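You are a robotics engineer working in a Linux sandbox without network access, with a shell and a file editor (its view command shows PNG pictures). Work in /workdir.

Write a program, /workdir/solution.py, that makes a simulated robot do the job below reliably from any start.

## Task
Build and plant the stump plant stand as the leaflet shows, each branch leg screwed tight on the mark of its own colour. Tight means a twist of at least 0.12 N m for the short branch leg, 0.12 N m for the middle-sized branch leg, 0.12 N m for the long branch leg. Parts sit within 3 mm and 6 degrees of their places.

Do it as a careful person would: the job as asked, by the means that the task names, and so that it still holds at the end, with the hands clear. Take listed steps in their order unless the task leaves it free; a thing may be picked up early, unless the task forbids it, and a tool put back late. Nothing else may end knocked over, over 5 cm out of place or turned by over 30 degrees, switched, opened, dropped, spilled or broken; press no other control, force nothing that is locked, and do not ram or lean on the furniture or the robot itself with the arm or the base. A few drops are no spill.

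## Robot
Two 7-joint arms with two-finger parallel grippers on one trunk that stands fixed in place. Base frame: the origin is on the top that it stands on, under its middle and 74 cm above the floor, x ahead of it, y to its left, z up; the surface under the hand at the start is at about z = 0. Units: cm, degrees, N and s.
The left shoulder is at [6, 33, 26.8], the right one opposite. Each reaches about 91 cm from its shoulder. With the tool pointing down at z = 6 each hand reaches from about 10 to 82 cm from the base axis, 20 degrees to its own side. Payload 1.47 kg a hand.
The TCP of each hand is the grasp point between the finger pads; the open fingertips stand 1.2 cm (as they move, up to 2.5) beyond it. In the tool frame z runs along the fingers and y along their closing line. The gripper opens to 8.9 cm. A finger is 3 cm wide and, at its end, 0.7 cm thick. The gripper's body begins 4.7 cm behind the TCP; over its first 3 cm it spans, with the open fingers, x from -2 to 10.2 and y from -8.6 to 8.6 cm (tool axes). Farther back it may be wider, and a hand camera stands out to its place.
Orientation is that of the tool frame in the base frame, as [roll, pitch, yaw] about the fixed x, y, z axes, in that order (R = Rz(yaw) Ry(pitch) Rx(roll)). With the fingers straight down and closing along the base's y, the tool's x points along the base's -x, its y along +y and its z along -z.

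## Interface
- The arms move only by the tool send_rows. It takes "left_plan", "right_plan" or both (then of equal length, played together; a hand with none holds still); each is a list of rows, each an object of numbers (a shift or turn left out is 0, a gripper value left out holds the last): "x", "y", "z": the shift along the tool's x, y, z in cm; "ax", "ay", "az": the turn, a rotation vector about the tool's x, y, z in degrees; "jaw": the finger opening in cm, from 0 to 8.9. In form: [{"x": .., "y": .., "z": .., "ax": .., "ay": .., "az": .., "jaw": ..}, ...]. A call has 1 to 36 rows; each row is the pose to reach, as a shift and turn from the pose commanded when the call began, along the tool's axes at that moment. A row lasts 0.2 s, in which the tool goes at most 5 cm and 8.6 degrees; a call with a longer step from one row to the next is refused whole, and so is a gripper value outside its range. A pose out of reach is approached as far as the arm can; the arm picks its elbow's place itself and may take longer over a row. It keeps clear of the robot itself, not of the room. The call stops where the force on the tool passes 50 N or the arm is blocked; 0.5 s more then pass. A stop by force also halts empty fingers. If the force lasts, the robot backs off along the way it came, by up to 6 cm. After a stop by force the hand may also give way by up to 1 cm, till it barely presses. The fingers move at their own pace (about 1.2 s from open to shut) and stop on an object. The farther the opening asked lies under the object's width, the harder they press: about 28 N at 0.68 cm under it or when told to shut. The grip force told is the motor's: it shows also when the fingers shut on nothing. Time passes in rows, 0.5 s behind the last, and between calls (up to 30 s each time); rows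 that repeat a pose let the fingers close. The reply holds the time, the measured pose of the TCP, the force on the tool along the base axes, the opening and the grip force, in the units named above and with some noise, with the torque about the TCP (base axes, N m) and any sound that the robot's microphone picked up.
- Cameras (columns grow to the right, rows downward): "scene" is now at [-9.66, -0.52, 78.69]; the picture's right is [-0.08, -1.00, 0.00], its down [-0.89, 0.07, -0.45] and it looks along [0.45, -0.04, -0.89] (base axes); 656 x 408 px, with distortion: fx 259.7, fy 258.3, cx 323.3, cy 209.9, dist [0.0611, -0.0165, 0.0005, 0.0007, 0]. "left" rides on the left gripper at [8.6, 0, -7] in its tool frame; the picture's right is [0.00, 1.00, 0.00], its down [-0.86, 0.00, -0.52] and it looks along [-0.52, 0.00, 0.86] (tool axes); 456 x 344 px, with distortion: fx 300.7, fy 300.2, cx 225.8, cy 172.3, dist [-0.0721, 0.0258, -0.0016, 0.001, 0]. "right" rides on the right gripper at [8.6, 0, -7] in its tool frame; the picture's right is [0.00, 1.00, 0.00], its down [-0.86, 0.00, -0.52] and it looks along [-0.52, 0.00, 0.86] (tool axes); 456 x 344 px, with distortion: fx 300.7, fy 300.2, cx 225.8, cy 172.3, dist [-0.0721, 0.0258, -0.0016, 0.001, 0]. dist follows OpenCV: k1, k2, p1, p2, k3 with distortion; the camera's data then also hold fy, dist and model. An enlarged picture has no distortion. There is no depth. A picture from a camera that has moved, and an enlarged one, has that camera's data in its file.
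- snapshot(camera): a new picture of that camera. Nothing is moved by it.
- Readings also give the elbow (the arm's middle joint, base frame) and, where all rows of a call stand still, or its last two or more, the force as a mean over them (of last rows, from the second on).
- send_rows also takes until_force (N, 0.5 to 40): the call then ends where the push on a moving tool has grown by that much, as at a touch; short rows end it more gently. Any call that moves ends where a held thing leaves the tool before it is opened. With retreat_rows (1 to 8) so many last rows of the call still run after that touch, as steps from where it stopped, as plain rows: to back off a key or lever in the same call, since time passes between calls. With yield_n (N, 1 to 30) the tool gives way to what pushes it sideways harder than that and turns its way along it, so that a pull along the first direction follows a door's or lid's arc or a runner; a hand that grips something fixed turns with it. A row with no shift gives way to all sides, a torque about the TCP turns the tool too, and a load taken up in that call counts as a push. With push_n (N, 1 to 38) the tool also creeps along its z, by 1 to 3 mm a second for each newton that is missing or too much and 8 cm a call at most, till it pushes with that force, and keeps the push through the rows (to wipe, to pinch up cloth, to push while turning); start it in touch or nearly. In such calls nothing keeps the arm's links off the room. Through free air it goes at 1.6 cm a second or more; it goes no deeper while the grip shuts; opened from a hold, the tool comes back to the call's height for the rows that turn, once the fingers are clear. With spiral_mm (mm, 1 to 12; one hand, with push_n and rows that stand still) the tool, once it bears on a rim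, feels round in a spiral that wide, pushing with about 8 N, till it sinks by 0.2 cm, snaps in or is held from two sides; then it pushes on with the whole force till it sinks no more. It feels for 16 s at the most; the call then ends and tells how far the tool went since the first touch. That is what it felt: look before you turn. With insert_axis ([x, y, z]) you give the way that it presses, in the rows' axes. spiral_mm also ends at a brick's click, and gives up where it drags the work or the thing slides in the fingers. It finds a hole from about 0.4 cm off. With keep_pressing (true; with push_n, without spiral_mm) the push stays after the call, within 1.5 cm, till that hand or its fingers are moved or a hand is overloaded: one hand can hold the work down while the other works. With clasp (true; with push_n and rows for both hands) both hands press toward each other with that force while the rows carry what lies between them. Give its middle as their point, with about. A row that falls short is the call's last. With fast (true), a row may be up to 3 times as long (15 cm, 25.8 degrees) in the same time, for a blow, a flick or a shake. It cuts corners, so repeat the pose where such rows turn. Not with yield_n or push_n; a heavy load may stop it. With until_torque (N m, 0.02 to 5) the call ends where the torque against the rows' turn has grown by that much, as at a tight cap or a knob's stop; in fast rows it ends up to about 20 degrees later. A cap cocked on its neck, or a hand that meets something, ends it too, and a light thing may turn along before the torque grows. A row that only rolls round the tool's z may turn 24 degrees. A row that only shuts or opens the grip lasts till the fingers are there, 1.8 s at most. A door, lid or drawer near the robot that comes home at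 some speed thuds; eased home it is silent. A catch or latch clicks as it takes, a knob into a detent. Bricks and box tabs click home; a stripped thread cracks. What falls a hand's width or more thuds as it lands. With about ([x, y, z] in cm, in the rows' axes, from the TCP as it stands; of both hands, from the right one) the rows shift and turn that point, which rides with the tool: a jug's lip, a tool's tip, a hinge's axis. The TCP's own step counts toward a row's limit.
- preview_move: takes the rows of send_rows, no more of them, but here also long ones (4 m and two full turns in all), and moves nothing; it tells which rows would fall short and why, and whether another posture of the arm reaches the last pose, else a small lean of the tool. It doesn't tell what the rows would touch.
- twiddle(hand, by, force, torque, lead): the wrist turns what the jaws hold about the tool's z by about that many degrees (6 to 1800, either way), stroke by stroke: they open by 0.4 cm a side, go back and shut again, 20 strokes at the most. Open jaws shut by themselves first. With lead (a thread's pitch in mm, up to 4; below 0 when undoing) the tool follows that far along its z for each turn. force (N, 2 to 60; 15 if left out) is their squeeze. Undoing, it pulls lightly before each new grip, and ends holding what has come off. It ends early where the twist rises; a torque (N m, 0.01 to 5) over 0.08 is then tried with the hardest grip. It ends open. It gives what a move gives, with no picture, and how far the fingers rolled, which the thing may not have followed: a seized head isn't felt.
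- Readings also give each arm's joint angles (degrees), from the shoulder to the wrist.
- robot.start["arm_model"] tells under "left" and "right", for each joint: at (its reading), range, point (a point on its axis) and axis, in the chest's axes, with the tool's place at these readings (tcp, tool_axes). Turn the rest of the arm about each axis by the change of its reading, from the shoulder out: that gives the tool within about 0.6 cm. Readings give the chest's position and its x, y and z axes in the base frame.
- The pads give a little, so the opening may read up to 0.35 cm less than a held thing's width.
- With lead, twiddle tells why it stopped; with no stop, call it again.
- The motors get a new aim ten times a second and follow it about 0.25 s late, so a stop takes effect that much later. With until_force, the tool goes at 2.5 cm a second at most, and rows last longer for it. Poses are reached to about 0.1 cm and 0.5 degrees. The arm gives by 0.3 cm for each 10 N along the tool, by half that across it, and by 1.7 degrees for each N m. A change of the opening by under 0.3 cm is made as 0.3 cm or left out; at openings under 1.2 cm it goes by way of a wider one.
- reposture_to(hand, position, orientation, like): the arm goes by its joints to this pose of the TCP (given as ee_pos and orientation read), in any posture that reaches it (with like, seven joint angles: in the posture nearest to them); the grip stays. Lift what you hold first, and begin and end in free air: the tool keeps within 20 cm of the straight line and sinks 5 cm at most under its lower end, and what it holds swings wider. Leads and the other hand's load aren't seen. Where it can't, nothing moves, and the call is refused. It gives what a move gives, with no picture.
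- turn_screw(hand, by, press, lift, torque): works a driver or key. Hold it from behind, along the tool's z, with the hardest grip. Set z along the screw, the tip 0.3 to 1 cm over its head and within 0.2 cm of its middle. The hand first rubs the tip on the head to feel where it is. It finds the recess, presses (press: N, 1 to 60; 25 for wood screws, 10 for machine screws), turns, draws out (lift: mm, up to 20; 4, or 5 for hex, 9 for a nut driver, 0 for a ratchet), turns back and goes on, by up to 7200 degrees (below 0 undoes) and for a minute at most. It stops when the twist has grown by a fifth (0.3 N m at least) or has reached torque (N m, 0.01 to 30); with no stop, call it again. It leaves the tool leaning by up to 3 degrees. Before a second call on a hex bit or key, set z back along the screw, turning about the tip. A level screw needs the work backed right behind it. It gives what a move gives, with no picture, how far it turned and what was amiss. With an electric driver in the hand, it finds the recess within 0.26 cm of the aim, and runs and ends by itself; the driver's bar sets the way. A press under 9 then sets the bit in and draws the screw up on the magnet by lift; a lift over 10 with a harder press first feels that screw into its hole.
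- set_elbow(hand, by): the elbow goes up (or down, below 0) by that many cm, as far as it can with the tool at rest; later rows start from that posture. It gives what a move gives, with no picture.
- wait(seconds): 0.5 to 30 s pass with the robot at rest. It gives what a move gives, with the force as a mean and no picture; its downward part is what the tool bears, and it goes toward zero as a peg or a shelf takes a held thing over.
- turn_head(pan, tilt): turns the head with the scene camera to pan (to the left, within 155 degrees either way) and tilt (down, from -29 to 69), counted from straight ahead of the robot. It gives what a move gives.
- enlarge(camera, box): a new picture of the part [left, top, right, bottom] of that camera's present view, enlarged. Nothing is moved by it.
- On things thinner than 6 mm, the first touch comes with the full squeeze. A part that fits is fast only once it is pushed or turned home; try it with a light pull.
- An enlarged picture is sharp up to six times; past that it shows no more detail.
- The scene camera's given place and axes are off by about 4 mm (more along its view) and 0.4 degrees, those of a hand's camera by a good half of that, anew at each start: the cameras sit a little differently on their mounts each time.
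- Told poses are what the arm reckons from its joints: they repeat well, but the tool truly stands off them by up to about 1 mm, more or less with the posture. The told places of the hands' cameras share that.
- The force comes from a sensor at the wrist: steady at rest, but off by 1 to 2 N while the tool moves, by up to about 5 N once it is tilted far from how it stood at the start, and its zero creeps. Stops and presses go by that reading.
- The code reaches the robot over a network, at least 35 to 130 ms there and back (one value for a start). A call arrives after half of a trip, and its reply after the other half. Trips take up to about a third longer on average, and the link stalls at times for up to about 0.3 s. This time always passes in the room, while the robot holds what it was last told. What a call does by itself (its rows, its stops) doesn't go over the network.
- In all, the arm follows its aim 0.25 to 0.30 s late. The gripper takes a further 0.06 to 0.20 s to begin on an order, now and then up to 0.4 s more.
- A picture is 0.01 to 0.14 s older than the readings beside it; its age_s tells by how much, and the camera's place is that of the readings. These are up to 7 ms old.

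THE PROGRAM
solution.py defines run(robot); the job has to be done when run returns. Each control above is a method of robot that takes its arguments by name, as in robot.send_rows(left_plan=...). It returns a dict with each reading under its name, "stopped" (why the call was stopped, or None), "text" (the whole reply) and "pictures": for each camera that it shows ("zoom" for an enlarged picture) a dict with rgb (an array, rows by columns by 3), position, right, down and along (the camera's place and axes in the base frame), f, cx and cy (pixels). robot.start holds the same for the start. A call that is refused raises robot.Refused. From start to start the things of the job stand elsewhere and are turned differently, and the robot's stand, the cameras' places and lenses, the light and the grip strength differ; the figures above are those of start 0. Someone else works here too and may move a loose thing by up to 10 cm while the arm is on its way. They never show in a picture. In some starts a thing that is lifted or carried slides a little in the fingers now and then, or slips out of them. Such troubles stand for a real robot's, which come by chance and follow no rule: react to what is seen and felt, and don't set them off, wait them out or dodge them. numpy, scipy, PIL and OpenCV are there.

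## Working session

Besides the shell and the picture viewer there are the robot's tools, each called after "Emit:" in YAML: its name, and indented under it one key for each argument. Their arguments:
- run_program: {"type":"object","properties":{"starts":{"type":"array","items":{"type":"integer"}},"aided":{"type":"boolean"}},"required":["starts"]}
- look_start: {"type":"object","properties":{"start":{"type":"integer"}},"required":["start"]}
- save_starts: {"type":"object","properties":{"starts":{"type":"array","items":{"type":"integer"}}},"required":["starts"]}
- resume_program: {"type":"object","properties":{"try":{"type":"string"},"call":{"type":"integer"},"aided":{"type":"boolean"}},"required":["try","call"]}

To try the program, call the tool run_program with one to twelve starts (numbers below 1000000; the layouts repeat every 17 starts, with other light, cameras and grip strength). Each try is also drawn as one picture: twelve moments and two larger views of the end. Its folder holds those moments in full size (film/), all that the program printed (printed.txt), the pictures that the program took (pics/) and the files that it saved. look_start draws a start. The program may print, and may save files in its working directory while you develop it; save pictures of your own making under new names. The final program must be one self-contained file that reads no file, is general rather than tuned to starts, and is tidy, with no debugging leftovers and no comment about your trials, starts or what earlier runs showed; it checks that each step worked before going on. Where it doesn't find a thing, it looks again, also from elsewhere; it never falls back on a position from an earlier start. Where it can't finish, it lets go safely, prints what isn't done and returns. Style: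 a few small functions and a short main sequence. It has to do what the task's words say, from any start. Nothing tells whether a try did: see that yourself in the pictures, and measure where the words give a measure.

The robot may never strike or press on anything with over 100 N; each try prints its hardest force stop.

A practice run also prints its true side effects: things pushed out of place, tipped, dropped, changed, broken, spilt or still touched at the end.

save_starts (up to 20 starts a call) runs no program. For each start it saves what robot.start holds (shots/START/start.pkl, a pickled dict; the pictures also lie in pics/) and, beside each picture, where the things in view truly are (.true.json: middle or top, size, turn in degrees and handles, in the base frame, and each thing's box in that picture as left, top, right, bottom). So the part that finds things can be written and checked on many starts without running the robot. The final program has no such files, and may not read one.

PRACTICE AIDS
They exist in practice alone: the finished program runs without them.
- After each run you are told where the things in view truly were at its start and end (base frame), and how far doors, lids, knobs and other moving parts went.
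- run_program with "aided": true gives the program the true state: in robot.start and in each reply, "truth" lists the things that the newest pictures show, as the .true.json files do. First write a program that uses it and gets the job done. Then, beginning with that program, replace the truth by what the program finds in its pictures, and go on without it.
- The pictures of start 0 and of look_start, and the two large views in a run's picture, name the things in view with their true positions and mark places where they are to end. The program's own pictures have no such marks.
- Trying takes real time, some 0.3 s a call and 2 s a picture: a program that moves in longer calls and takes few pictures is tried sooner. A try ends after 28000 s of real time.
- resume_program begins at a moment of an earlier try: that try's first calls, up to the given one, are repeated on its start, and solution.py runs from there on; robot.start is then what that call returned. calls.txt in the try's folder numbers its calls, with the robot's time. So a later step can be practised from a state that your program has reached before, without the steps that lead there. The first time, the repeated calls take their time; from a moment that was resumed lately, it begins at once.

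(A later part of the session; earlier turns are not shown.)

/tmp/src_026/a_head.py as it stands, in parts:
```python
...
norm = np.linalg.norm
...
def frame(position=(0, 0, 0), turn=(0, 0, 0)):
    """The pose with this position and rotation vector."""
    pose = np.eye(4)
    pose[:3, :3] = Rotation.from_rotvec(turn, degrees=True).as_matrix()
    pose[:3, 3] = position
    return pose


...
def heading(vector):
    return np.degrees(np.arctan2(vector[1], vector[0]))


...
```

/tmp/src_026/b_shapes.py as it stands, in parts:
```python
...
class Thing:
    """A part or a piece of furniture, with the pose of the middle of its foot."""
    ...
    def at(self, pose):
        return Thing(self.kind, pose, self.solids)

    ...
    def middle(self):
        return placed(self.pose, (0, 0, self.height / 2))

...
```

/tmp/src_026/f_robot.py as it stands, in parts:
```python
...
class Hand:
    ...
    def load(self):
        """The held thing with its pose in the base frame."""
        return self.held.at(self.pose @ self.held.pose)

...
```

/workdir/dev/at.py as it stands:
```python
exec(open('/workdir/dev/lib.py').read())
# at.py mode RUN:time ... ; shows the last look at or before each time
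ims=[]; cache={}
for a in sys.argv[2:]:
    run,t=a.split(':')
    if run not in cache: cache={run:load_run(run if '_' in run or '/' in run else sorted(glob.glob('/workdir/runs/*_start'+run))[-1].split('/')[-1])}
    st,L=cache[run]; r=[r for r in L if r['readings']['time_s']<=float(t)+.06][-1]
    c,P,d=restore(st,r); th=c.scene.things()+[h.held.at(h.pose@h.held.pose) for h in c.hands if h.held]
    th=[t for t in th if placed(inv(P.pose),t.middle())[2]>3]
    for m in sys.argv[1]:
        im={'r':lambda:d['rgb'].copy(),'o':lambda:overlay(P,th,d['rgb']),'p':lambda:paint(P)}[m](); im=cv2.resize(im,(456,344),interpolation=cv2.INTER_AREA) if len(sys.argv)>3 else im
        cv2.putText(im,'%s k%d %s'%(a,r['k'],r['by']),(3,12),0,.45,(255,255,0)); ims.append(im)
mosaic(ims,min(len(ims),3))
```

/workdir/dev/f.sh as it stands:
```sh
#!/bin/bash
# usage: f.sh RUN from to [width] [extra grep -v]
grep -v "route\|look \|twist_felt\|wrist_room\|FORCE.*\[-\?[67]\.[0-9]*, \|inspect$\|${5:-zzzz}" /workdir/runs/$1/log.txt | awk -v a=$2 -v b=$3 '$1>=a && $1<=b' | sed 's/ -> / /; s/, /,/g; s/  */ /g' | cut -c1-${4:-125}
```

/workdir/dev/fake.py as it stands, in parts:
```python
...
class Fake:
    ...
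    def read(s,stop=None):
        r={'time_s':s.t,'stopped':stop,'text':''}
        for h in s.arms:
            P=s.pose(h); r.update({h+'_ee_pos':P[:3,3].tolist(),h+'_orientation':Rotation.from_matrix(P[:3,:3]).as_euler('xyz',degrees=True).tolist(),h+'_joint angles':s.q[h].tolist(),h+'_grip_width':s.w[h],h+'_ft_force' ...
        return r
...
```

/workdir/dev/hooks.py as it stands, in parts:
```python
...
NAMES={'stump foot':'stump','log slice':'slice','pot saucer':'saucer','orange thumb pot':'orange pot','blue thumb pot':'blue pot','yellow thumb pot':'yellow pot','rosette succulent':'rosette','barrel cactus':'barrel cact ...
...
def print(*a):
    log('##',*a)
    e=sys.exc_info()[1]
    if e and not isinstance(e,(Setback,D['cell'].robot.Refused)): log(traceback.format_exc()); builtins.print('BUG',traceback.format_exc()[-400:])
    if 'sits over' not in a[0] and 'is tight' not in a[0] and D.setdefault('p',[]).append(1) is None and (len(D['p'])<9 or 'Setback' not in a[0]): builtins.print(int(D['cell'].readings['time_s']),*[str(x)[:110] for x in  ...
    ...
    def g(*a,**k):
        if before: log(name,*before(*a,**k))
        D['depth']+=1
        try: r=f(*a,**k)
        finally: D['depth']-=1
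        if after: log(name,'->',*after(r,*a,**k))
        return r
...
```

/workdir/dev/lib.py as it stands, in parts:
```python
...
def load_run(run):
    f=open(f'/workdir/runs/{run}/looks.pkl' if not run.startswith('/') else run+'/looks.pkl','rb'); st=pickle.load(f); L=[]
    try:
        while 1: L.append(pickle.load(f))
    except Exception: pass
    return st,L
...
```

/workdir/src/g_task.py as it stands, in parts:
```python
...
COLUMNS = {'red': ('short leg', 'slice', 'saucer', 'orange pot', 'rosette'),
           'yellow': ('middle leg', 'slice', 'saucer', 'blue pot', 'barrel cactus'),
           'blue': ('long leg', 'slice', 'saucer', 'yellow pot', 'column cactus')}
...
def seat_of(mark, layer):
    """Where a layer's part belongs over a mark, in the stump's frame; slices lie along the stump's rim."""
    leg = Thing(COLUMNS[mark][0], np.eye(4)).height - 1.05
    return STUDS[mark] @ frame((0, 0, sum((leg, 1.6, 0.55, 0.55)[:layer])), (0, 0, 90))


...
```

```bash
cd /workdir && cat > /tmp/t20.py <<'E'
exec(open('/workdir/dev/lib.py').read())
R=[]
for d in sorted(glob.glob('/workdir/runs/%s_*'%sys.argv[1])):
    st,L=load_run(d.split('/')[-1]); prev=set(); last=None
    for r in L:
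        new=set(r['mounted'])-prev; prev=set(r['mounted'])
        if r['by']=='mount' and len(new)==1 and last['by']=='mount':
            mark,layer=new.pop(); side=r['camera']
            def pose(q): return frame(q['readings'][side+'_ee_pos'],Rotation.from_euler('xyz',q['readings'][side+'_orientation'],degrees=True).as_rotvec(degrees=True))
            def truth(q,kind,near):
                c=[np.array(t['centre']) for t in q['readings']['truth'] if NAMES.get(t['name'])==kind and norm(np.array(t['centre'])-near)<2.5]; return c[0] if c else None
            col=COLUMNS[mark]; g=lambda l:Thing(col[l],r['stump']@seat_of(mark,l)).middle()
            held=Thing(*[h for h in last['held'] if h][0]); H0,H1=pose(last),pose(r); load=held.at(H0@held.pose)
            a=truth(last,col[layer],load.middle()); p=truth(r,col[layer],g(layer)); sl=truth(r,'slice',g(1)) if layer else None
            if layer<2 or a is None or p is None or sl is None: continue
            z=np.array([1,1,0]); T=H1[:3,:3].T
            R.append((layer,d[-2:],side,heading(H1[:,0]),(p-sl)*z,T@((p-sl)*z),H0[:3,:3].T@((a-load.middle())*z),T@((g(layer)-sl)*z),(g(layer)-sl)*z,T@((p-held.at(H1@held.pose).middle())*z),T@((held.at(H1@held.pose).middle()-g(layer))*z)))
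        last=r
for layer in (2,3,4):
    S=[r for r in R if r[0]==layer]; print('layer',layer,len(S))
    for i,n in ((4,'part-slice base'),(5,'part-slice tool'),(6,'true-believed in hand (tool)'),(7,'stand est-slice tool'),(8,'stand est-slice base'),(9,'part-believed after (tool)'),(10,'believed-stand est (tool)')):
        v=np.array([r[i][:2] for r in S]); print('   %-30s'%n,v.mean(0).round(3),v.std(0).round(3))
E
python3 /tmp/t20.py 026
```

```text
layer 2 36
   part-slice base                [0.014 0.   ] [0.063 0.062]
   part-slice tool                [ 0.012 -0.002] [0.055 0.07 ]
   true-believed in hand (tool)   [ 0.026 -0.01 ] [0.083 0.038]
   stand est-slice tool           [-0.001  0.007] [0.073 0.078]
   stand est-slice base           [-0.013  0.007] [0.075 0.075]
   part-believed after (tool)     [ 0.015 -0.006] [0.092 0.059]
   believed-stand est (tool)      [-0.002 -0.003] [0.044 0.053]
layer 3 43
   part-slice base                [0.016 0.037] [0.099 0.089]
   part-slice tool                [-0.025 -0.008] [0.11  0.081]
   true-believed in hand (tool)   [-0.003 -0.003] [0.096 0.04 ]
   stand est-slice tool           [-0.028 -0.006] [0.085 0.089]
   stand est-slice base           [-0.005  0.01 ] [0.088 0.091]
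   part-believed after (tool)     [0.003 0.004] [0.105 0.081]
   believed-stand est (tool)      [-0.001 -0.005] [0.042 0.053]
layer 4 36
   part-slice base                [0.042 0.031] [0.104 0.102]
   part-slice tool                [ 0.048 -0.026] [0.108 0.096]
   true-believed in hand (tool)   [0.037 0.01 ] [0.075 0.051]
   stand est-slice tool           [-0.014 -0.026] [0.1   0.098]
   stand est-slice base           [-0.005  0.017] [0.102 0.099]
   part-believed after (tool)     [0.065 0.01 ] [0.101 0.065]
   believed-stand est (tool)      [-0.003 -0.011] [0.051 0.047]
```

```bash
cd /workdir && dev/f.sh 026_start41 500 765 140 "locate_stand\|peer\|REFUSED\|swing\|seat\|load moved\|survey\|NOROUTE\|no clear way" | head -32; grep NOROUTE runs/026_start41/log.txt | sed 's/\.0,/,/g; s/, /,/g; s/  */ /g' | cut -c1-260 | sed -n '1p;2p;$p'; grep -A3 NOROUTE runs/026_start41/log.txt | tail -4 | cut -c1-100;  python3 dev/at.py o 026_start41:537 026_start41:595 026_start41:750
```

```text
 507.6 close_on seeming [-0.1,-0.01,0.15] [-0.19,-1.38] err [-0.05,0.06,-0.02] lean 0/0 dyaw 0.9
 509.5 STOP call 319 send_rows stopped in row 3 (right hand): the held thing left the tool; the commanded pose is now the measured one
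 509.5 lose slice 0.00 [16,10] z7.0 act
 509.5 ## Setback: the slice slipped out of the fingers.
 517.1 admit slice 0.79 [17,10] err [0.32,0.21,0.0] lean 0/0 dyaw -0.6
 517.1 pick_up slice 0.74 [9,-16] left cost 2.5 tilt -0 w 7.3
 528.6 scrutinise slice 0.73 [9,-16] err [-0.17,-0.02,0.0] lean 0/0 dyaw 0.2 hole 0.92
 537.7 ## Setback: the fingers missed the slice.
 545.6 lose slice 0.73 [9,-16] review
 545.6 admit slice 0.62 [-1,-15] err [0.28,0.32,0.0] lean 0/0 dyaw 1.6
 545.6 pick_up slice 0.82 [17,10] left cost 3.3 tilt -0 w 7.3
 560.9 scrutinise slice 0.75 [17,10] err [-0.13,-0.04,0.0] lean 0/0 dyaw -0.2 hole 0.92
 571.5 close_on seeming [-0.06,-0.05,0.13] [-0.25,-2.45] err [-0.04,0.05,-0.0] lean 0/0 dyaw -0.2
 573.0 pick_up w 5.81
 573.0 mount left red 1
 586.9 touch_down 0.01 off [0.04,-0.04] [0.1,-0.2,0.6]
 586.9 sink True [0.04,-0.04,0.01] [0.1,-0.2,0.6]
 590.7 release slice 0.60 [24,-18] z8.1 tilt -0
 590.7 ## The slice sits over the red mark.
 595.1 scrutinise slice 0.80 [-1,-15] err [-0.15,0.02,0.0] lean 0/0 dyaw 2.1 hole 0.9
 595.1 ## Setback: no hand can get at the slice.
 614.0 pick_up slice 0.72 [18,-6] right cost 2.1 tilt -0 w 7.3
 623.0 scrutinise slice 0.70 [18,-6] err [-0.05,-0.02,-0.0] lean 0/0 dyaw 1.0 hole 0.93
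 632.0 close_on seeming [-0.11,0.02,0.25] [-0.68,1.15] err [0.05,-0.01,0.02] lean 0/0 dyaw 1.0
 633.6 pick_up w 5.81
 633.6 mount right yellow 1
 649.4 touch_down 0.13 off [0.03,0.04] [0.9,0.6,-1.4]
 649.4 sink True [0.03,0.04,0.13] [0.9,0.6,-1.4]
 653.6 release slice 0.60 [27,-26] z10.6 tilt 0
 653.6 ## The slice sits over the yellow mark.
 653.6 ## Setback: no hand can get at the slice.
 673.9 shove slice 0.80 [-1,-15]
 715.5 NOROUTE right [31,-3,-1,31,0,5,-150.0] [26,-41,64,158,-133,-54,114.0] [-1.35,-14.88,9.92] [4,0.61] [4,4,4,4,4,3.57,4,3.99,-0.37,-4.98,-2.53,0.61]
 750.4 NOROUTE right [25,-42,64,158,-133,-55,114.0] [32,-34,0,147,1,67,103.0] [31.44,-17.01,23.14] [0.59,4.0] [0.59,-3.56,-2.56,1.28,4,4,4,4,4,4,4,4.0]
 750.4 NOROUTE right [25,-42,64,158,-133,-55,114.0] [21,-36,-0,148,-1,68,-87.0] [33.32,-22.7,23.14] [0.59,4.0] [0.59,-2.83,-1.71,2.71,4,4,4,4,4,4,4,4.0]
 750.4  NOROUTE right [25.0, -42.0, 64.0, 158.0, -133.0, -55.0, 114.0] [21.0, -36.0, -0.0, 148.0, -1
 750.4 ## Setback: the right arm has no clear way.
 750.4 mount right blue 1
 750.4  route right 1 vias [32.0, -34.0, 0.0, 147.0, 1.0, 67.0, 103.0]
```

View /tmp/m.png

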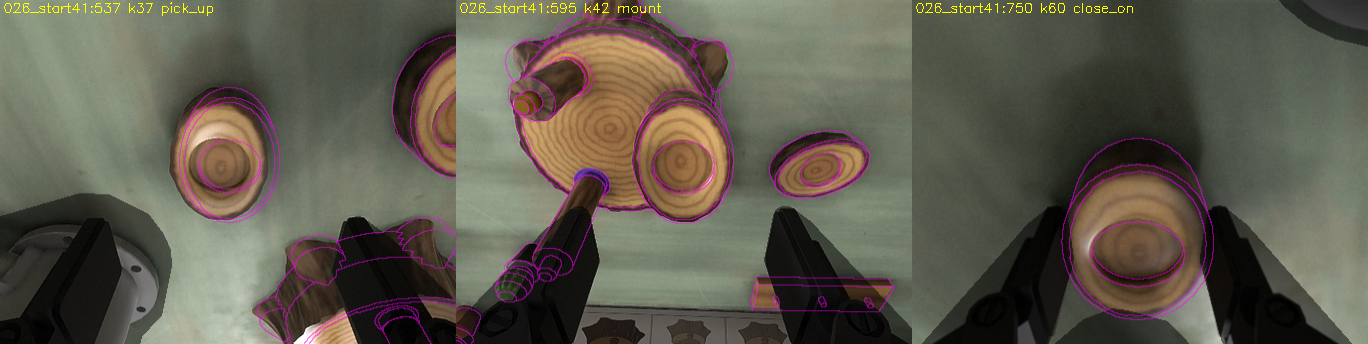

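```bash
cd /workdir && wc -l src/*.py && ls runs | tail -15
```

```text
   72 src/a_head.py
  153 src/b_shapes.py
   28 src/c_colours.py
  253 src/c_vision.py
  121 src/d_arm.py
  294 src/e_scene.py
  268 src/f_robot.py
  687 src/g_task.py
 1876 total
023_start28
024_start18
025_start17
026_start34
026_start35
026_start36
026_start37
026_start38
026_start39
026_start40
026_start41
026_start43
026_start46
026_start47
026_start48
```

```bash
cd /workdir && cat src/f_robot.py
```

```text
# ---------------------------------------------------------------- the robot

ROW = ('x', 'y', 'z', 'ax', 'ay', 'az')
FIXED_BALLS, HAND_BALLS = 7, len(ARM_BALLS)
Plan = namedtuple('Plan', 'cost hand joints poses width')


class Cell:
    """The robot in its scene, and its cameras."""

    def __init__(self, robot):
        self.robot, self.readings, self.scene = robot, dict(robot.start), Scene()
        self.hands = [Hand(self, side) for side in ('left', 'right')]
        self.table_colours, self.tries, self.random = {}, 0, np.random.default_rng(0)

    def whim(self, count):
        """Random costs that grow with the failed tries at a step, so that these are not repeated unchanged."""
        return min(self.tries, 4) * (self.random.random(count) + self.random.random()) / 2

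    def call(self, control, **arguments):
        reply = getattr(self.robot, control)(**arguments)
        self.readings.update(reply)
        return reply

    def shoot(self, camera, box=(0, 0, 1, 1)):
        """An undistorted picture of a part of the camera's view, given in fractions of its sides."""
        height, width, _ = self.robot.start['pictures'][camera]['rgb'].shape
        box = np.multiply(box, (width, height, width, height))
        return self.call('enlarge', camera=camera, box=box.tolist())['pictures']['zoom']

    def develop(self, camera, data, mount=np.eye(4)):
        """The picture with the robot and the furniture left out and its colours sorted."""
        picture, clusters = Picture(data, mount), [skin(pair, 0.8) for pair in POLE_BALLS.reshape(-1, 2, 4)]
        for hand in self.hands:
            clusters += hand.clusters(hand.side == camera)
        for thing in self.scene.furniture[:2]:
            for points in thing.lofts():
                clusters += [np.roll(points[row:row + 2], -side, 1)[:, :3].reshape(-1, 3)
                             for row in range(len(points) - 1) for side in range(0, SIDES, 2)]
        picture.hide(clusters)
        colour = self.scene.table_colour(picture)
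        if colour is not None:
            self.table_colours[camera] = colour
        picture.sort_colours(self.table_colours.get(camera, np.median(picture.rgb, (0, 1))))
        return picture

    def overview(self, pan):
        self.call('turn_head', pan=pan, tilt=63)
        return self.develop('scene', self.shoot('scene'))

    def close_overview(self):
        """The head's view, with the parts of it that hold the table enlarged."""
        whole = self.shoot('scene')
        picture = Picture(whole)
        spots = picture.project(self.scene.unseen) / picture.size
        boxes = [np.array([x, y, x + 0.35, y + 0.35]) for x in (0, 0.325, 0.65) for y in (0, 0.325, 0.65)]
        tiles = [self.shoot('scene', box) for box in boxes if ((spots > box[:2]) & (spots < box[2:])).all(1).sum() > 8]
        return self.develop('scene', stitch(whole, tiles, 3))


class Hand:
    """One arm: its readings, its moves, and the plans that keep it clear of everything."""

    def __init__(self, cell, side):
        self.cell, self.scene, self.side, self.arm = cell, cell.scene, side, Arm(cell.robot.start, side)
        self.camera = inv(self.pose) @ Picture(cell.robot.start['pictures'][side]).pose
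        self.mount, self.calibrated, self.parked = np.eye(4), False, False
        self.held, self.held_width, self.seeming = None, 0, None

    def reading(self, name):
        return np.array(self.cell.readings[f'{self.side}_{name}'], float)

    @property
    def pose(self):
        turn = Rotation.from_euler('xyz', self.reading('orientation'), degrees=True)
        return frame(self.reading('ee_pos'), turn.as_rotvec(degrees=True))

    @property
    def joints(self):
        return self.reading('joint angles')

    @property
    def width(self):
        return float(self.reading('grip_width'))

    @property
    def other(self):
        return next(hand for hand in self.cell.hands if hand is not self)

    def load(self):
        """The held thing with its pose in the base frame."""
        return self.held.at(self.pose @ self.held.pose)

    def balls(self):
        return self.arm.balls(self.joints[None], self.width)[0]

    def clusters(self, own_camera):
        """Clusters of points whose hulls cover the arm in a picture."""
        balls = self.balls()
        if not own_camera:
            return [skin(pair, 0.8) for pair in np.stack([balls[:-1], balls[1:]], 1)]
        fingers = carried(self.pose[None], finger_balls(self.width)).reshape(2, -1, 4)
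        return ([skin(balls[k:k + 2], 0.5) for k in range(HAND_BALLS - 6)]
                + [skin(part, 0.1) for finger in fingers for part in (finger[:13], finger[10:15], finger[14:])])

    def look(self):
        return self.cell.develop(self.side, self.cell.shoot(self.side), self.mount)

    def act(self, control, **arguments):
        """Make one call that moves the arm; tells whether it ended at a touch or twist that was asked for."""
        self.parked = False
        stop = self.cell.call(control, **arguments)['stopped'] or ''
        if self.held and ('left the tool' in stop or self.width < self.held_width - 1):
            thing, self.held = self.load(), None
            self.scene.lose(thing)
            raise Setback(f'the {thing.kind} slipped out of the fingers')
        if stop and 'asked' not in stop and 'spiral_mm' not in arguments:
            raise Setback(stop)
        return bool(stop)

    def send(self, rows, **options):
        return self.act('send_rows', **{self.side + '_plan': rows}, **options)

    def move(self, goal, step=4, jaw=None, **options):
        """Go straight to a pose; tells whether a touch ended the move."""
        shift = twist(inv(self.pose) @ goal)
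        count = int(max(norm(shift[:3]) / step, norm(shift[3:]) / 8)) + 1
        rows = [dict(zip(ROW, (shift * k / count).tolist()), **({} if jaw is None else {'jaw': jaw}))
                for k in range(1, count + 1)]
        return self.send(rows[:36], **options) or count > 36 and self.move(goal, step, jaw, **options)

    def centre(self, goal):
        """Go to a pose and take out what the joints' friction leaves over."""
        for _ in range(3):
            self.move(goal, 2)
            if apart(self.pose, goal) < 0.04:
                return

    def grip(self, width):
        self.send([{'jaw': width}])

    def let_go(self):
        self.held = None
        self.grip(min(self.width + PLAY, OPEN))

    def clearance(self, joints, width, things, working=False, alone=True):
        """The least gap to anything for each posture.

        While working, fingers and load may come down to the table; if alone, the other arm counts as parked.
        """
        balls = self.arm.balls(joints, width)
        balls[:, :HAND_BALLS, 3] += 0.8
        lowest = (balls[..., 2] - balls[..., 3])[:, FIXED_BALLS:HAND_BALLS + len(BODY_BALLS) if working else None].min(1)
        own = ball_gaps(balls[:, HAND_BALLS - 6:], balls[:, :FIXED_BALLS + 5])
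        balls = balls[:, FIXED_BALLS:]
        if self.held and not working:
            load = carried(self.arm.poses(joints), self.held.shell())
            balls, lowest = np.concatenate([balls, load], 1), np.minimum(lowest, load[..., 2].min(1))
        beside = self.other.arm.balls(np.array([[*PARKED, 0]]), OPEN)[0, :HAND_BALLS] if alone else self.other.balls()
        others = ball_gaps(balls, np.vstack([beside, POLE_BALLS]))
        return np.min([lowest, own, others, gaps(balls, things + self.scene.furniture)], 0)

    def plan(self, approaches, costs, width, things, least=0.15):
        """The cheapest of several approaches, each a row of poses from a free hover down to the work, or None."""
        seeds = [self.arm.guesses(approaches[:, -1], posture) for posture in POSTURES] + [[self.joints] * len(approaches)]
        costs = np.tile(costs + self.cell.whim(len(approaches)), len(seeds))
        approaches, joints = np.vstack([approaches] * len(seeds)), np.vstack(seeds)
        alive, gap = np.arange(len(costs)), np.full(len(costs), 4.0)
        for stage in reversed(range(approaches.shape[1])):
            joints, reached = self.arm.postures(approaches[alive, stage], joints)
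            alive, joints = alive[reached], joints[reached]
            if len(alive):
                found = self.clearance(joints, width, things, working=stage > 0) - 0.6 * (stage == 0)
                gap[alive] = np.minimum(gap[alive], found)
                alive, joints = alive[found > least], joints[found > least]
            if not len(alive):
                return None
        strain = (1 - np.minimum(joints - self.arm.low, self.arm.high - joints) / 15).clip(0).sum(1)
        costs = (costs[alive] + 2 / (0.3 + gap[alive].clip(0)) + strain + np.abs(joints[:, [2, 4]]).sum(1) / 100
                 + np.abs(joints - self.joints) @ (1, 1, 1, 1, 1, 1, 0.5) / 400)
        best = costs.argmin()
        return Plan(costs[best], self, joints[best], approaches[alive[best]], width)

    def detours(self, joints):
        """Postures higher up from which the arm swings more freely."""
        raised, reached = self.arm.postures(np.array([lifted(self.arm.poses(joints[None])[0], by) for by in (9, 20)]),
                                            [joints] * 2)
        upright = [np.r_[joints[0] + joints[2], -12, 0, elbow, 0, elbow - 10, joints[6]] for elbow in (100, 50)]
        return [[]] + [[via] for via in [*raised[reached], *upright]] + [[via, upright[1]] for via in raised[reached]]

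    def route(self, goal):
        """A short chain of postures to a goal that stays well clear, and over the table with a load; else the clearest."""
        clearance = functools.partial(self.clearance, width=self.width, things=self.scene.things(), alone=self.other.parked)
        ends = clearance(np.array([self.joints, goal])) - 0.1
        wanted = np.clip(ends.min(), 0.3, 1.5)

        @functools.cache
        def gap(start, end):
            path = np.linspace(start, end, int(stride(start, end) / 4) + 3)
            found = clearance(path)
            escaping = found > ends[0] + stride(self.joints, path) / 30
            offshore = self.held and self.scene.inland(self.arm.poses(path)[:, :3, 3]).min() < 0
            return found[~escaping].min(initial=min(wanted, 0.25 if offshore else 1.5))

        def least_gap(chain):
            return min(gap(tuple(start), tuple(end)) for start, end in zip(chain, chain[1:]))

        def length(chain):
            return np.abs(np.diff(chain[:, :6], axis=0)).sum() + 30 * len(chain) + 50 * self.cell.whim(1)[0]

        vias = self.cell.random.normal((self.joints + goal) / 2, (25, 20, 25, 25, 40, 30, 70), (60, 7))
        chains = sorted((np.array([self.joints, *out, *back[::-1], goal])
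                         for out in self.detours(self.joints) for back in self.detours(goal)), key=length)
        chains += [np.array([self.joints, via, goal]) for via in vias.clip(self.arm.low, self.arm.high)]
        best = next((chain for chain in chains if least_gap(chain) >= wanted), None)
        best = max(chains, key=least_gap) if best is None else best
        if least_gap(best) < 0.2:
            raise Changed(f'the {self.side} arm has no clear way')
        return best

    def swing(self, goal, cuts=2):
        """Go to a near posture by the joints or, if that is refused, in halves and at last in rows; tells if it got there."""
        pose = self.arm.poses(goal[None])[0]
        angles = Rotation.from_matrix(pose[:3, :3]).as_euler('xyz', degrees=True)
        try:
            self.act('reposture_to', hand=self.side, position=pose[:3, 3].tolist(), orientation=angles.tolist(),
                     like=goal.tolist())
        except self.cell.robot.Refused:
            if cuts:
                return self.swing((self.joints + goal) / 2, cuts - 1) and self.swing(goal, cuts - 1)
            self.move(pose)
        return norm(self.arm.balls(goal[None], self.width)[0] - self.balls(), axis=1).max() < 7

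    def follow(self, goal):
        """Go to a posture, and find a new way wherever the arm strays from the planned one."""
        for _ in range(4):
            chain = self.route(np.array(goal, float))
            stages = np.vstack([np.linspace(start, end, int(np.abs(end - start)[:6].max() / 60) + 2)[1:]
                                for start, end in zip(chain, chain[1:])])
            if all(map(self.swing, stages)):
                return
            self.cell.tries += 1
        raise Changed(f'the {self.side} arm does not get into its posture')

    def park(self):
        if not self.parked:
            self.follow(np.r_[PARKED, self.joints[6]])
            self.parked = True

    def travel(self, plan):
        self.other.park()
        self.follow(plan.joints)
        if norm(twist(inv(self.pose) @ plan.poses[0]) / (1, 1, 1, 4, 4, 4)) > 0.6:
            self.move(plan.poses[0])
        if not self.held and self.width < plan.width - 0.4:
            self.grip(plan.width)

    def plan_view(self, target, distance, yaws, tilts):
        """A plan that puts a point in the middle of the hand's picture with nothing in between."""
        aim = frame(-placed(self.camera, (0, 0, distance)))
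        poses = np.array([hand_pose(target, yaw, tilt) @ aim for yaw in yaws for tilt in tilts])
        sight = carried(poses @ self.camera, np.linspace((0, 0, 5, 1), (0, 0, distance - 3, 1), 12))
        posts = np.vstack([hand.balls()[:FIXED_BALLS] for hand in self.cell.hands] + [POLE_BALLS])
        free = np.minimum(gaps(sight, self.scene.furniture), ball_gaps(sight, posts)).clip(None, 4)
        costs = np.where(free > 0, 4 - free, 50) + 2 * (gaps(sight[:, :-1], self.scene.things()) < 0)
        return self.plan(poses[:, None], costs, max(self.width, OPEN / 2), self.scene.things(), least=1.5)
```

```bash
cd /workdir && sed -n 1,360p src/g_task.py
```

```text
# ---------------------------------------------------------------- looking for things

def cheapest(plans):
    return min(filter(None, plans), key=lambda plan: plan.cost + 1.5 * plan.hand.parked, default=None)


def view(hands, target, distance, yaws, tilts):
    """A picture of a point by the hand that gets there most easily, or None if none does."""
    plan = cheapest(hand.plan_view(target, distance, yaws, tilts) for hand in hands)
    with contextlib.suppress(Changed):
        if plan and plan.cost < 50:
            plan.hand.travel(plan)
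            return plan.hand.look()
    return None


def locate_stand(scene, picture, others=(), but=None):
    """Bring the stand's pose up to date from a picture; tells whether it shows there."""
    stand = scene.stand(but)
    for reach, angles in ((0.2, [0]), (2, [0, -8, 8]), (12, range(-45, 46, 15))):
        score, seen = best_match([stand.turned((0, 0, angle)) for angle in angles], picture, reach)
        if reach > 2:
            score, seen = best_match([seen.turned((0, 0, angle)) for angle in (0, -6, 6)], picture, 1.5)
        found = fit(seen, others, [picture], (0.3, 0.3, 0, 0, 0, 3), reach=0.5)
        if found.share > 0.55 and score > LIKELY:
            scene.stump.pose = found.pose
            return True
    return False


def survey(cell):
    """Look over the whole table with the head, the arms out of the way."""
    scene = cell.scene
    for hand in cell.hands:
        hand.park()
    doubted, scene.unseen = scene.unseen, scene.spots(3, 2)
    picture = cell.close_overview()
    if scene.stump:
        locate_stand(scene, picture)
    scene.take_in(picture)
    scene.unseen = np.unique(np.vstack([doubted, scene.unseen]), axis=0)


def peer(cell):
    """Look with a hand at the part of the table that is most worth a look; False once all has been seen."""
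    scene = cell.scene
    if not len(scene.unseen):
        return False
    focus = scene.focus
    if focus is None:
        focus = np.median([thing.middle() for thing in scene.things() + scene.furniture[:1]], 0)
    nearby = (norm(scene.unseen[:, None] - scene.unseen, axis=2) < 9).sum(1)
    under = np.min([norm(scene.unseen - hand.arm.base, axis=1) for hand in cell.hands] + [norm(scene.unseen, axis=1)], 0)
    spot = scene.unseen[np.argmax(np.sqrt(nearby) - norm(scene.unseen - focus, axis=1) / 7 - 9 * (under < 8))]
    scene.unseen = scene.unseen[norm(scene.unseen - spot, axis=1) > 5]
    if picture := view(cell.hands, spot, 42, range(0, 360, 30), (-25, 0, 20)):
        scene.take_in(picture)
    return True


def search(cell, kind):
    """The most promising thing of a kind; looks further and further, if need be all over the table, till one shows well."""
    scene = cell.scene

    def promise(thing):
        return min(thing.trust, 0.6) - thing.setbacks / 30

    for looks in range(60):
        found = [thing for thing in scene.loose if thing.kind == kind and promise(thing) > CERTAIN - looks / 25]
        if found:
            return max(found, key=lambda thing: promise(thing) - thing.setbacks / 5 + thing.bottom() / 20)
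        if not peer(cell):
            survey(cell)
            scene.unseen = scene.spots(3, 2)
    raise Setback(f'the {kind} is nowhere to be seen')


def get_bearings(cell):
    scene = cell.scene
    for hand in cell.hands:
        hand.move(lifted(hand.pose, max(0, 40 - hand.pose[2, 3])))
    for hand in cell.hands:
        hand.park()
    scene.furnish([cell.overview(pan) for pan in (50, -60, -8)])
    survey(cell)
    for looks in range(40):
        if not scene.stump or looks < 4 and any(map(scene.missing, STOCK)):
            peer(cell)
    if not scene.stump:
        raise Setback('the stump is nowhere to be seen')


def calibrate(hand):
    """Find how the camera sits on the hand, from views of the stand from several sides."""
    scene, pictures = hand.scene, []
    top = max(part.middle()[2] for part in scene.built())
    for turn, distance in zip(range(0, 360, 90), (32, 22, 28, 22)):
        target = placed(scene.stump.pose, (0, 0, top / 2 + 3))
        if picture := view([hand], target, distance + top / 2, turn + np.arange(-30, 31, 15), (-15, 0)):
            if not locate_stand(scene, picture):
                raise Setback('the stand is not where it was')
            pictures.append(picture)
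    if len(pictures) > 1:
        found = fit(scene.stand(), [], pictures, (1, 1, 0, 0, 0, 3, 0.2, 0.2, 0.3, 0.2, 0.2, 0.2), reach=0.8)
        if found.share < 0.5:
            raise Setback('the views of the stand disagree')
        scene.stump.pose, hand.mount = found.pose, hand.mount @ found.mount
        for picture in pictures:
            picture.pose = picture.pose @ found.mount
            scene.take_in(picture)
    hand.calibrated = True


def examine(scene, picture, thing):
    """Take in a close picture of a loose thing and its neighbours; raises if it does not lie there as expected."""
    leaning = lean(thing.pose)
    scene.loose.remove(thing)
    scene.review(picture)
    seen = scene.scrutinise(thing, picture)
    thing.pose, thing.trust, thing.error = seen.pose, seen.trust, seen.error
    if seen.trust > LIKELY:
        for double in [other for other in scene.loose if alike(other, thing)]:
            scene.lose(double)
        scene.loose.append(thing)
    else:
        scene.lose(thing)
    scene.discover(picture)
    if seen.trust <= LIKELY or abs(lean(thing.pose) - leaning) > 8:
        raise Changed(f'the {thing.kind} does not lie as it seemed to')


# ---------------------------------------------------------------- picking up and setting down

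# How a kind is held: the height of the grip on its axis, how far the fingertips reach past that and its width there;
# and the leans at which it may be let go of, best first. Flat things that lean less than a right angle drop upright.
Grip = namedtuple('Grip', 'height depth width leans')
FLAT, POT, PLANT, LEG = (0, 50, 62, 72, 180), (0, 76, 95, 180), (0, 85), (0, 90)
GRIPS = {'short leg': Grip(2, 1, 2.2, LEG), 'middle leg': Grip(3.6, 1, 2.2, LEG), 'long leg': Grip(6, 1, 2.2, LEG),
         'slice': Grip(1.1, 0.7, 5.8, FLAT), 'saucer': Grip(1.1, 0.6, 5.1, FLAT), 'orange pot': Grip(3.5, 1.1, 4.75, POT),
         'blue pot': Grip(3.5, 1.1, 4.75, POT), 'yellow pot': Grip(3.5, 1.1, 4.75, POT),
         'rosette': Grip(4.5, 0.6, 3.7, PLANT), 'barrel cactus': Grip(4.8, 0.8, 3.4, PLANT),
         'column cactus': Grip(5.6, 1, 2.1, PLANT)}
PLAY, NARROW_PLAY = 1.5, 0.6
TILTS = (0, -20, 20, -33, 33, -50, 50)
AROUND = range(0, 360, 15)


def grasp_pose(thing, yaw, tilt, shallower=0):
    """The tool's pose for holding a thing, with the fingers' corners clear of what it lies on and of its foot."""
    grip, tip = GRIPS[thing.kind], fingertip(GRIPS[thing.kind].width)
    across = placed(spin(-yaw), thing.pose[:3, 1])
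    bank = (heading(across[1:]) + 90) % 180 - 90 if thing.kind == 'slice' else 0
    pose = hand_pose(placed(thing.pose, (0, 0, grip.height)), yaw, tilt, bank)
    pose = pose @ frame((-np.clip(tilt / 35, -1, 1) * 0.9, 0, grip.depth - tip))
    corners = list(itertools.product((-1.55, 1.55), (-grip.width / 2 - 1.4, grip.width / 2 + 1.4), [tip]))
    for up in [np.array([0, 0, 1])] + [thing.pose[:3, 2]] * int(45 < lean(thing.pose) < 135):
        pose = frame(up * max(0, (thing.points() @ up).min() + 0.3 - (placed(pose, corners) @ up).min())) @ pose
    return lifted(pose, shallower)


def grasp_yaws(thing):
    if thing.kind == 'slice':
        return heading(thing.pose[:, 1]) + np.array([90, 270])
    return heading(thing.pose[:, 2]) + np.array([0, 180]) if aslant(thing) else np.array(AROUND)


def from_above(pose, back=0, height=7):
    """The way down to a pose, from a hover that stands back so that the camera sees ahead of the fingers."""
    ahead = pose[:3, 0] * (1, 1, 0)
    return [frame(-back * ahead / norm(ahead)) @ lifted(pose, height), lifted(pose, height / 2), pose]


def plan_grasp(hand, thing, yaws, tilt):
    """A grasp with well opened fingers or, where there is no room for that, with a narrow and shallow one."""
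    for play, shallower, cost in ((PLAY, 0, 0), (NARROW_PLAY, 0.4 * (abs(tilt) < 10), 4)):
        approaches = [from_above(grasp_pose(thing, yaw, tilt, shallower)) for yaw in yaws]
        plan = hand.plan(np.array(approaches), cost + abs(tilt) / 20, GRIPS[thing.kind].width + play,
                         hand.scene.things(but=thing), least=0.15 - 0.15 * min(thing.setbacks, 3) * (play < PLAY))
        if plan:
            return plan
    return None


def plan_placing(hand, held, goals, costs=0):
    """A plan that brings a thing, held like this, down on one of the goals."""
    approaches = [from_above(goal @ inv(held.pose), back=3) for goal in goals]
    return hand.plan(np.array(approaches), costs, GRIPS[held.kind].width + PLAY, hand.scene.things(),
                     least=0.15 - 0.1 * min(hand.cell.tries, 4))


def free_spots(scene, near, takers):
    """Bare spots that one of the takers reaches well, those near a point and with the most room first."""
    spots = scene.spots(4, 11)
    reached = np.any([np.abs(norm(spots - hand.arm.base, axis=1) - 49) < 18 for hand in takers], 0)
    spots = spots[reached & (spots[:, 0] > 10)]
    room = gaps(np.c_[spots + (0, 0, 2), np.full(len(spots), 8)][:, None], scene.things() + scene.furniture) + 8
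    room = np.min([room, *(norm(spots - hand.arm.base, axis=1) - 12 for hand in takers[0].cell.hands),
                   norm(spots[:, None] - scene.unseen, axis=2).min(1, initial=99) + 6.5], 0)
    order = np.argsort(norm(spots - near, axis=1) - 5 * room)
    return spots[order[room[order] > 6]]


def plan_setting_down(hand, held, spots):
    """A plan that puts a held thing on one of the first spots, as upright as the grasp allows.

    A thing that has to stay lying gets room beyond its top, for the grasp that will stand it up.
    """
    scene, upright = hand.scene, heading(-held.pose[2::-2, 2])
    for rank, leaning in enumerate(GRIPS[held.kind].leans):
        thing = held.at(hand_pose((0, 0, 0), 0, upright - np.sign(upright) * leaning) @ held.pose)
        posture = frame(-np.array([*thing.middle()[:2], thing.bottom()])) @ thing.pose
        body = carried((posture @ inv(held.pose))[None], BODY_BALLS)[0]
        for first in range(0, min(len(spots), 60), 20) if (body[:, 2] - body[:, 3]).min() > 0.15 else ():
            goals = np.array([frame(spot, (0, 0, yaw)) @ posture
                              for spot in spots[first:first + 20] for yaw in range(0, 360, 40)])
            beyond = carried(goals, np.array([(0, 0, 12, 8), (0, 0, 20, 8)])) + [(0, 0, 10, 0), (0, 0, 18, 0)]
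            cramped = (4 - gaps(beyond, scene.things() + scene.furniture)) * (75 < leaning < 180)
            plan = plan_placing(hand, held, goals, np.arange(len(goals)) // 9 / 12 + 8 * rank + abs(upright) / 30 + cramped)
            if plan:
                return plan
    return None


def plan_relay(cell, thing, takers):
    """The grasp by either hand after which a thing can best be put down where one of the takers can lift it."""
    spots, yaws, best = free_spots(cell.scene, thing.middle(), takers), grasp_yaws(thing), None
    grasps = [plan_grasp(hand, thing, some, tilt) for hand in cell.hands for tilt in TILTS
              for some in (yaws[:, None] if len(yaws) == 2 else [yaws])]
    for plan in sorted(filter(None, grasps), key=lambda plan: plan.cost):
        if not best or plan.cost + 2 < best.cost:
            onward = plan_setting_down(plan.hand, thing.at(inv(plan.poses[-1]) @ thing.pose), spots)
            best = cheapest([best, onward and plan._replace(cost=plan.cost + onward.cost)])
    return best


def sight_load(hand, picture, held):
    """A held thing as a picture shows it near the given pose in the tool's frame."""
    slack = (0.2, 0.02, 0.5, 0, 2, 2 * (held.kind == 'slice'))
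    found = fit(held.at(hand.pose @ held.pose), [], [picture], slack, hand.pose, 0.6)
    return held.at(inv(hand.pose) @ found.pose if found.share > 0.4 else held.pose)


def close_on(hand, thing):
    """Shut the fingers on a thing, and note how it sits and how it looks between them."""
    grip, pose = GRIPS[thing.kind], inv(hand.pose) @ thing.pose
    hand.grip(0)
    if abs(hand.width - grip.width) > 1.2:
        raise Setback(f'the fingers missed the {thing.kind}')
    hand.scene.loose.remove(thing)
    hand.held = thing.at(frame((0, -placed(pose, (0, 0, grip.height))[1], 0)) @ pose)
    hand.held_width, hand.seeming = hand.width, sight_load(hand, hand.look(), hand.held)


def pick_up(thing, plan):
    hand = plan.hand
    hand.travel(plan)
    examine(hand.scene, hand.look(), thing)
    tilt, yaw = heading(-plan.poses[-1][2, 2::-2]), heading(plan.poses[-1][:, 1]) + 90
    yaws = [other for other in grasp_yaws(thing) if abs((other - yaw + 180) % 360 - 180) < 25]
    plan = yaws and plan_grasp(hand, thing, yaws, tilt)
    if not plan or apart(plan.poses[0], hand.pose) > 3 or np.abs(plan.joints - hand.joints).max() > 40:
        raise Changed(f'the {thing.kind} needs another grasp')
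    hand.move(plan.poses[0], jaw=plan.width)
    hand.grip(plan.width)
    work = plan.poses[-1]
    hand.move(work, 0.5, until_force=5)
    if norm(hand.pose[:3, 3] - work[:3, 3]) > 0.45:
        raise Setback(f'the fingers did not get down to the {thing.kind}')
    hand.centre(lifted(work, max(0, hand.pose[2, 3] - work[2, 3] - 0.1)))
    close_on(hand, thing)
    hand.move(lifted(hand.pose, 7), 2.5)


def check_load(hand, picture):
    """Bring the pose of the held thing up to date if it has slid along the fingers or turned between them."""
    seen = sight_load(hand, picture, hand.seeming)
    sight, shift = seen.middle() - hand.camera[:3, 3], seen.middle() - hand.seeming.middle()
    slide, turn = shift[2] - shift[0] * sight[2] / sight[0], twist(seen.pose @ inv(hand.seeming.pose))[5]
    change = frame((0, 0, slide * (abs(slide) > 0.15)), (0, 0, turn * (abs(turn) > 1)))
    hand.held.pose, hand.seeming.pose = change @ hand.held.pose, change @ hand.seeming.pose


def touch_down(hand, work, above):
    """Lower the held thing until it bears; gives its height over where it belongs."""
    hand.move(lifted(work, max(above + 1, hand.pose[2, 3] - work[2, 3] - 2)))
    if not hand.move(lifted(work, above), 0.4, until_force=4):
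        hand.centre(lifted(work, above))
        hand.move(lifted(work, -1.2), 0.12, until_force=2.5)
    return hand.pose[2, 3] - work[2, 3]


def release(hand):
    """Open the fingers and draw them up and away; gives the thing as it was left."""
    thing = hand.load()
    thing.trust, thing.error = 0.6, 0.3
    hand.let_go()
    hand.scene.loose.append(thing)
    hand.move(lifted(hand.pose, 7), 2.5)
    return thing


def set_down(hand, takers):
    """Put the held thing on a bare spot of the table, upright or on the way to that."""
    plan = plan_setting_down(hand, hand.held, free_spots(hand.scene, hand.pose[:3, 3], takers))
    if not plan:
        raise Setback(f'there is no room to put the {hand.held.kind} down')
    goal = plan.poses[-1] @ hand.held.pose
    hand.travel(plan)
    check_load(hand, hand.look())
    if touch_down(hand, goal @ inv(hand.held.pose), 0.7) > 2.5:
        raise Setback(f'the {hand.held.kind} met something on the way down')
    thing = release(hand)
    thing.pose = goal
    if aslant(thing):
        hand.scene.lose(thing)


def plan_shove(hand, thing, towards):
    """A plan for pushing a thing a little way into the open with shut fingers."""
    others, middle, approaches, costs = hand.scene.things(but=thing), thing.middle(), [], []
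    height = (middle[2] if aslant(thing) else thing.bottom() + 0.5) + fingertip(0)
    for angle, side in itertools.product(range(0, 360, 30), (90, 270)):
        way = spin(angle)[:3, 0]
        start = hand_pose((*(middle + way * (((thing.points() - middle) @ way).min() - 2))[:2], height), angle + side)
        approaches.append([lifted(start, 7), start, frame(4.5 * way) @ start])
        room = gaps(thing.shell()[None] + (*4 * way, 0), others + hand.scene.furniture)[0]
        costs.append(norm(middle + 4 * way - towards) / 2 - 2 * room + 50 * (hand.scene.inland(middle + 4 * way) < 5))
    return hand.plan(np.array(approaches), costs, 0, others)


def shove(cell, thing, takers):
    towards = [*free_spots(cell.scene, thing.middle(), takers), cell.scene.table[:3, 3]][0]
    plan = cheapest(plan_shove(hand, thing, towards) for hand in cell.hands)
    if not plan:
        raise Setback(f'no hand can get at the {thing.kind}')
    hand = plan.hand
    hand.travel(plan)
    hand.grip(0)
    if not hand.move(plan.poses[1], 0.5, until_force=5):
        hand.move(plan.poses[2], 0.5, until_force=7)
    cell.scene.lose(thing)
    hand.move(lifted(hand.pose, 7), 2.5)
    hand.grip(OPEN / 2)


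def choose(cell, thing, takers):
    """What to lift next so as to get a thing, how, and whether it can go straight to the stand."""
    scene = cell.scene
    direct = cheapest(plan_grasp(hand, thing, grasp_yaws(thing), 0) for hand in takers if lean(thing.pose) < 8)
    relay = None if direct and direct.cost < 6 else plan_relay(cell, thing, takers)
    if direct and not (relay and relay.cost + 2 < direct.cost):
        return thing, direct, True
    if relay:
        return thing, relay, False
    if thing.error > 0.55 and (picture := view(cell.hands, thing.middle(), 22, range(0, 360, 20), (0, -20, 20))):
        examine(scene, picture, thing)
        thing.error = min(thing.error, 0.5)
        raise Changed(f'the {thing.kind} needed a closer look')
```

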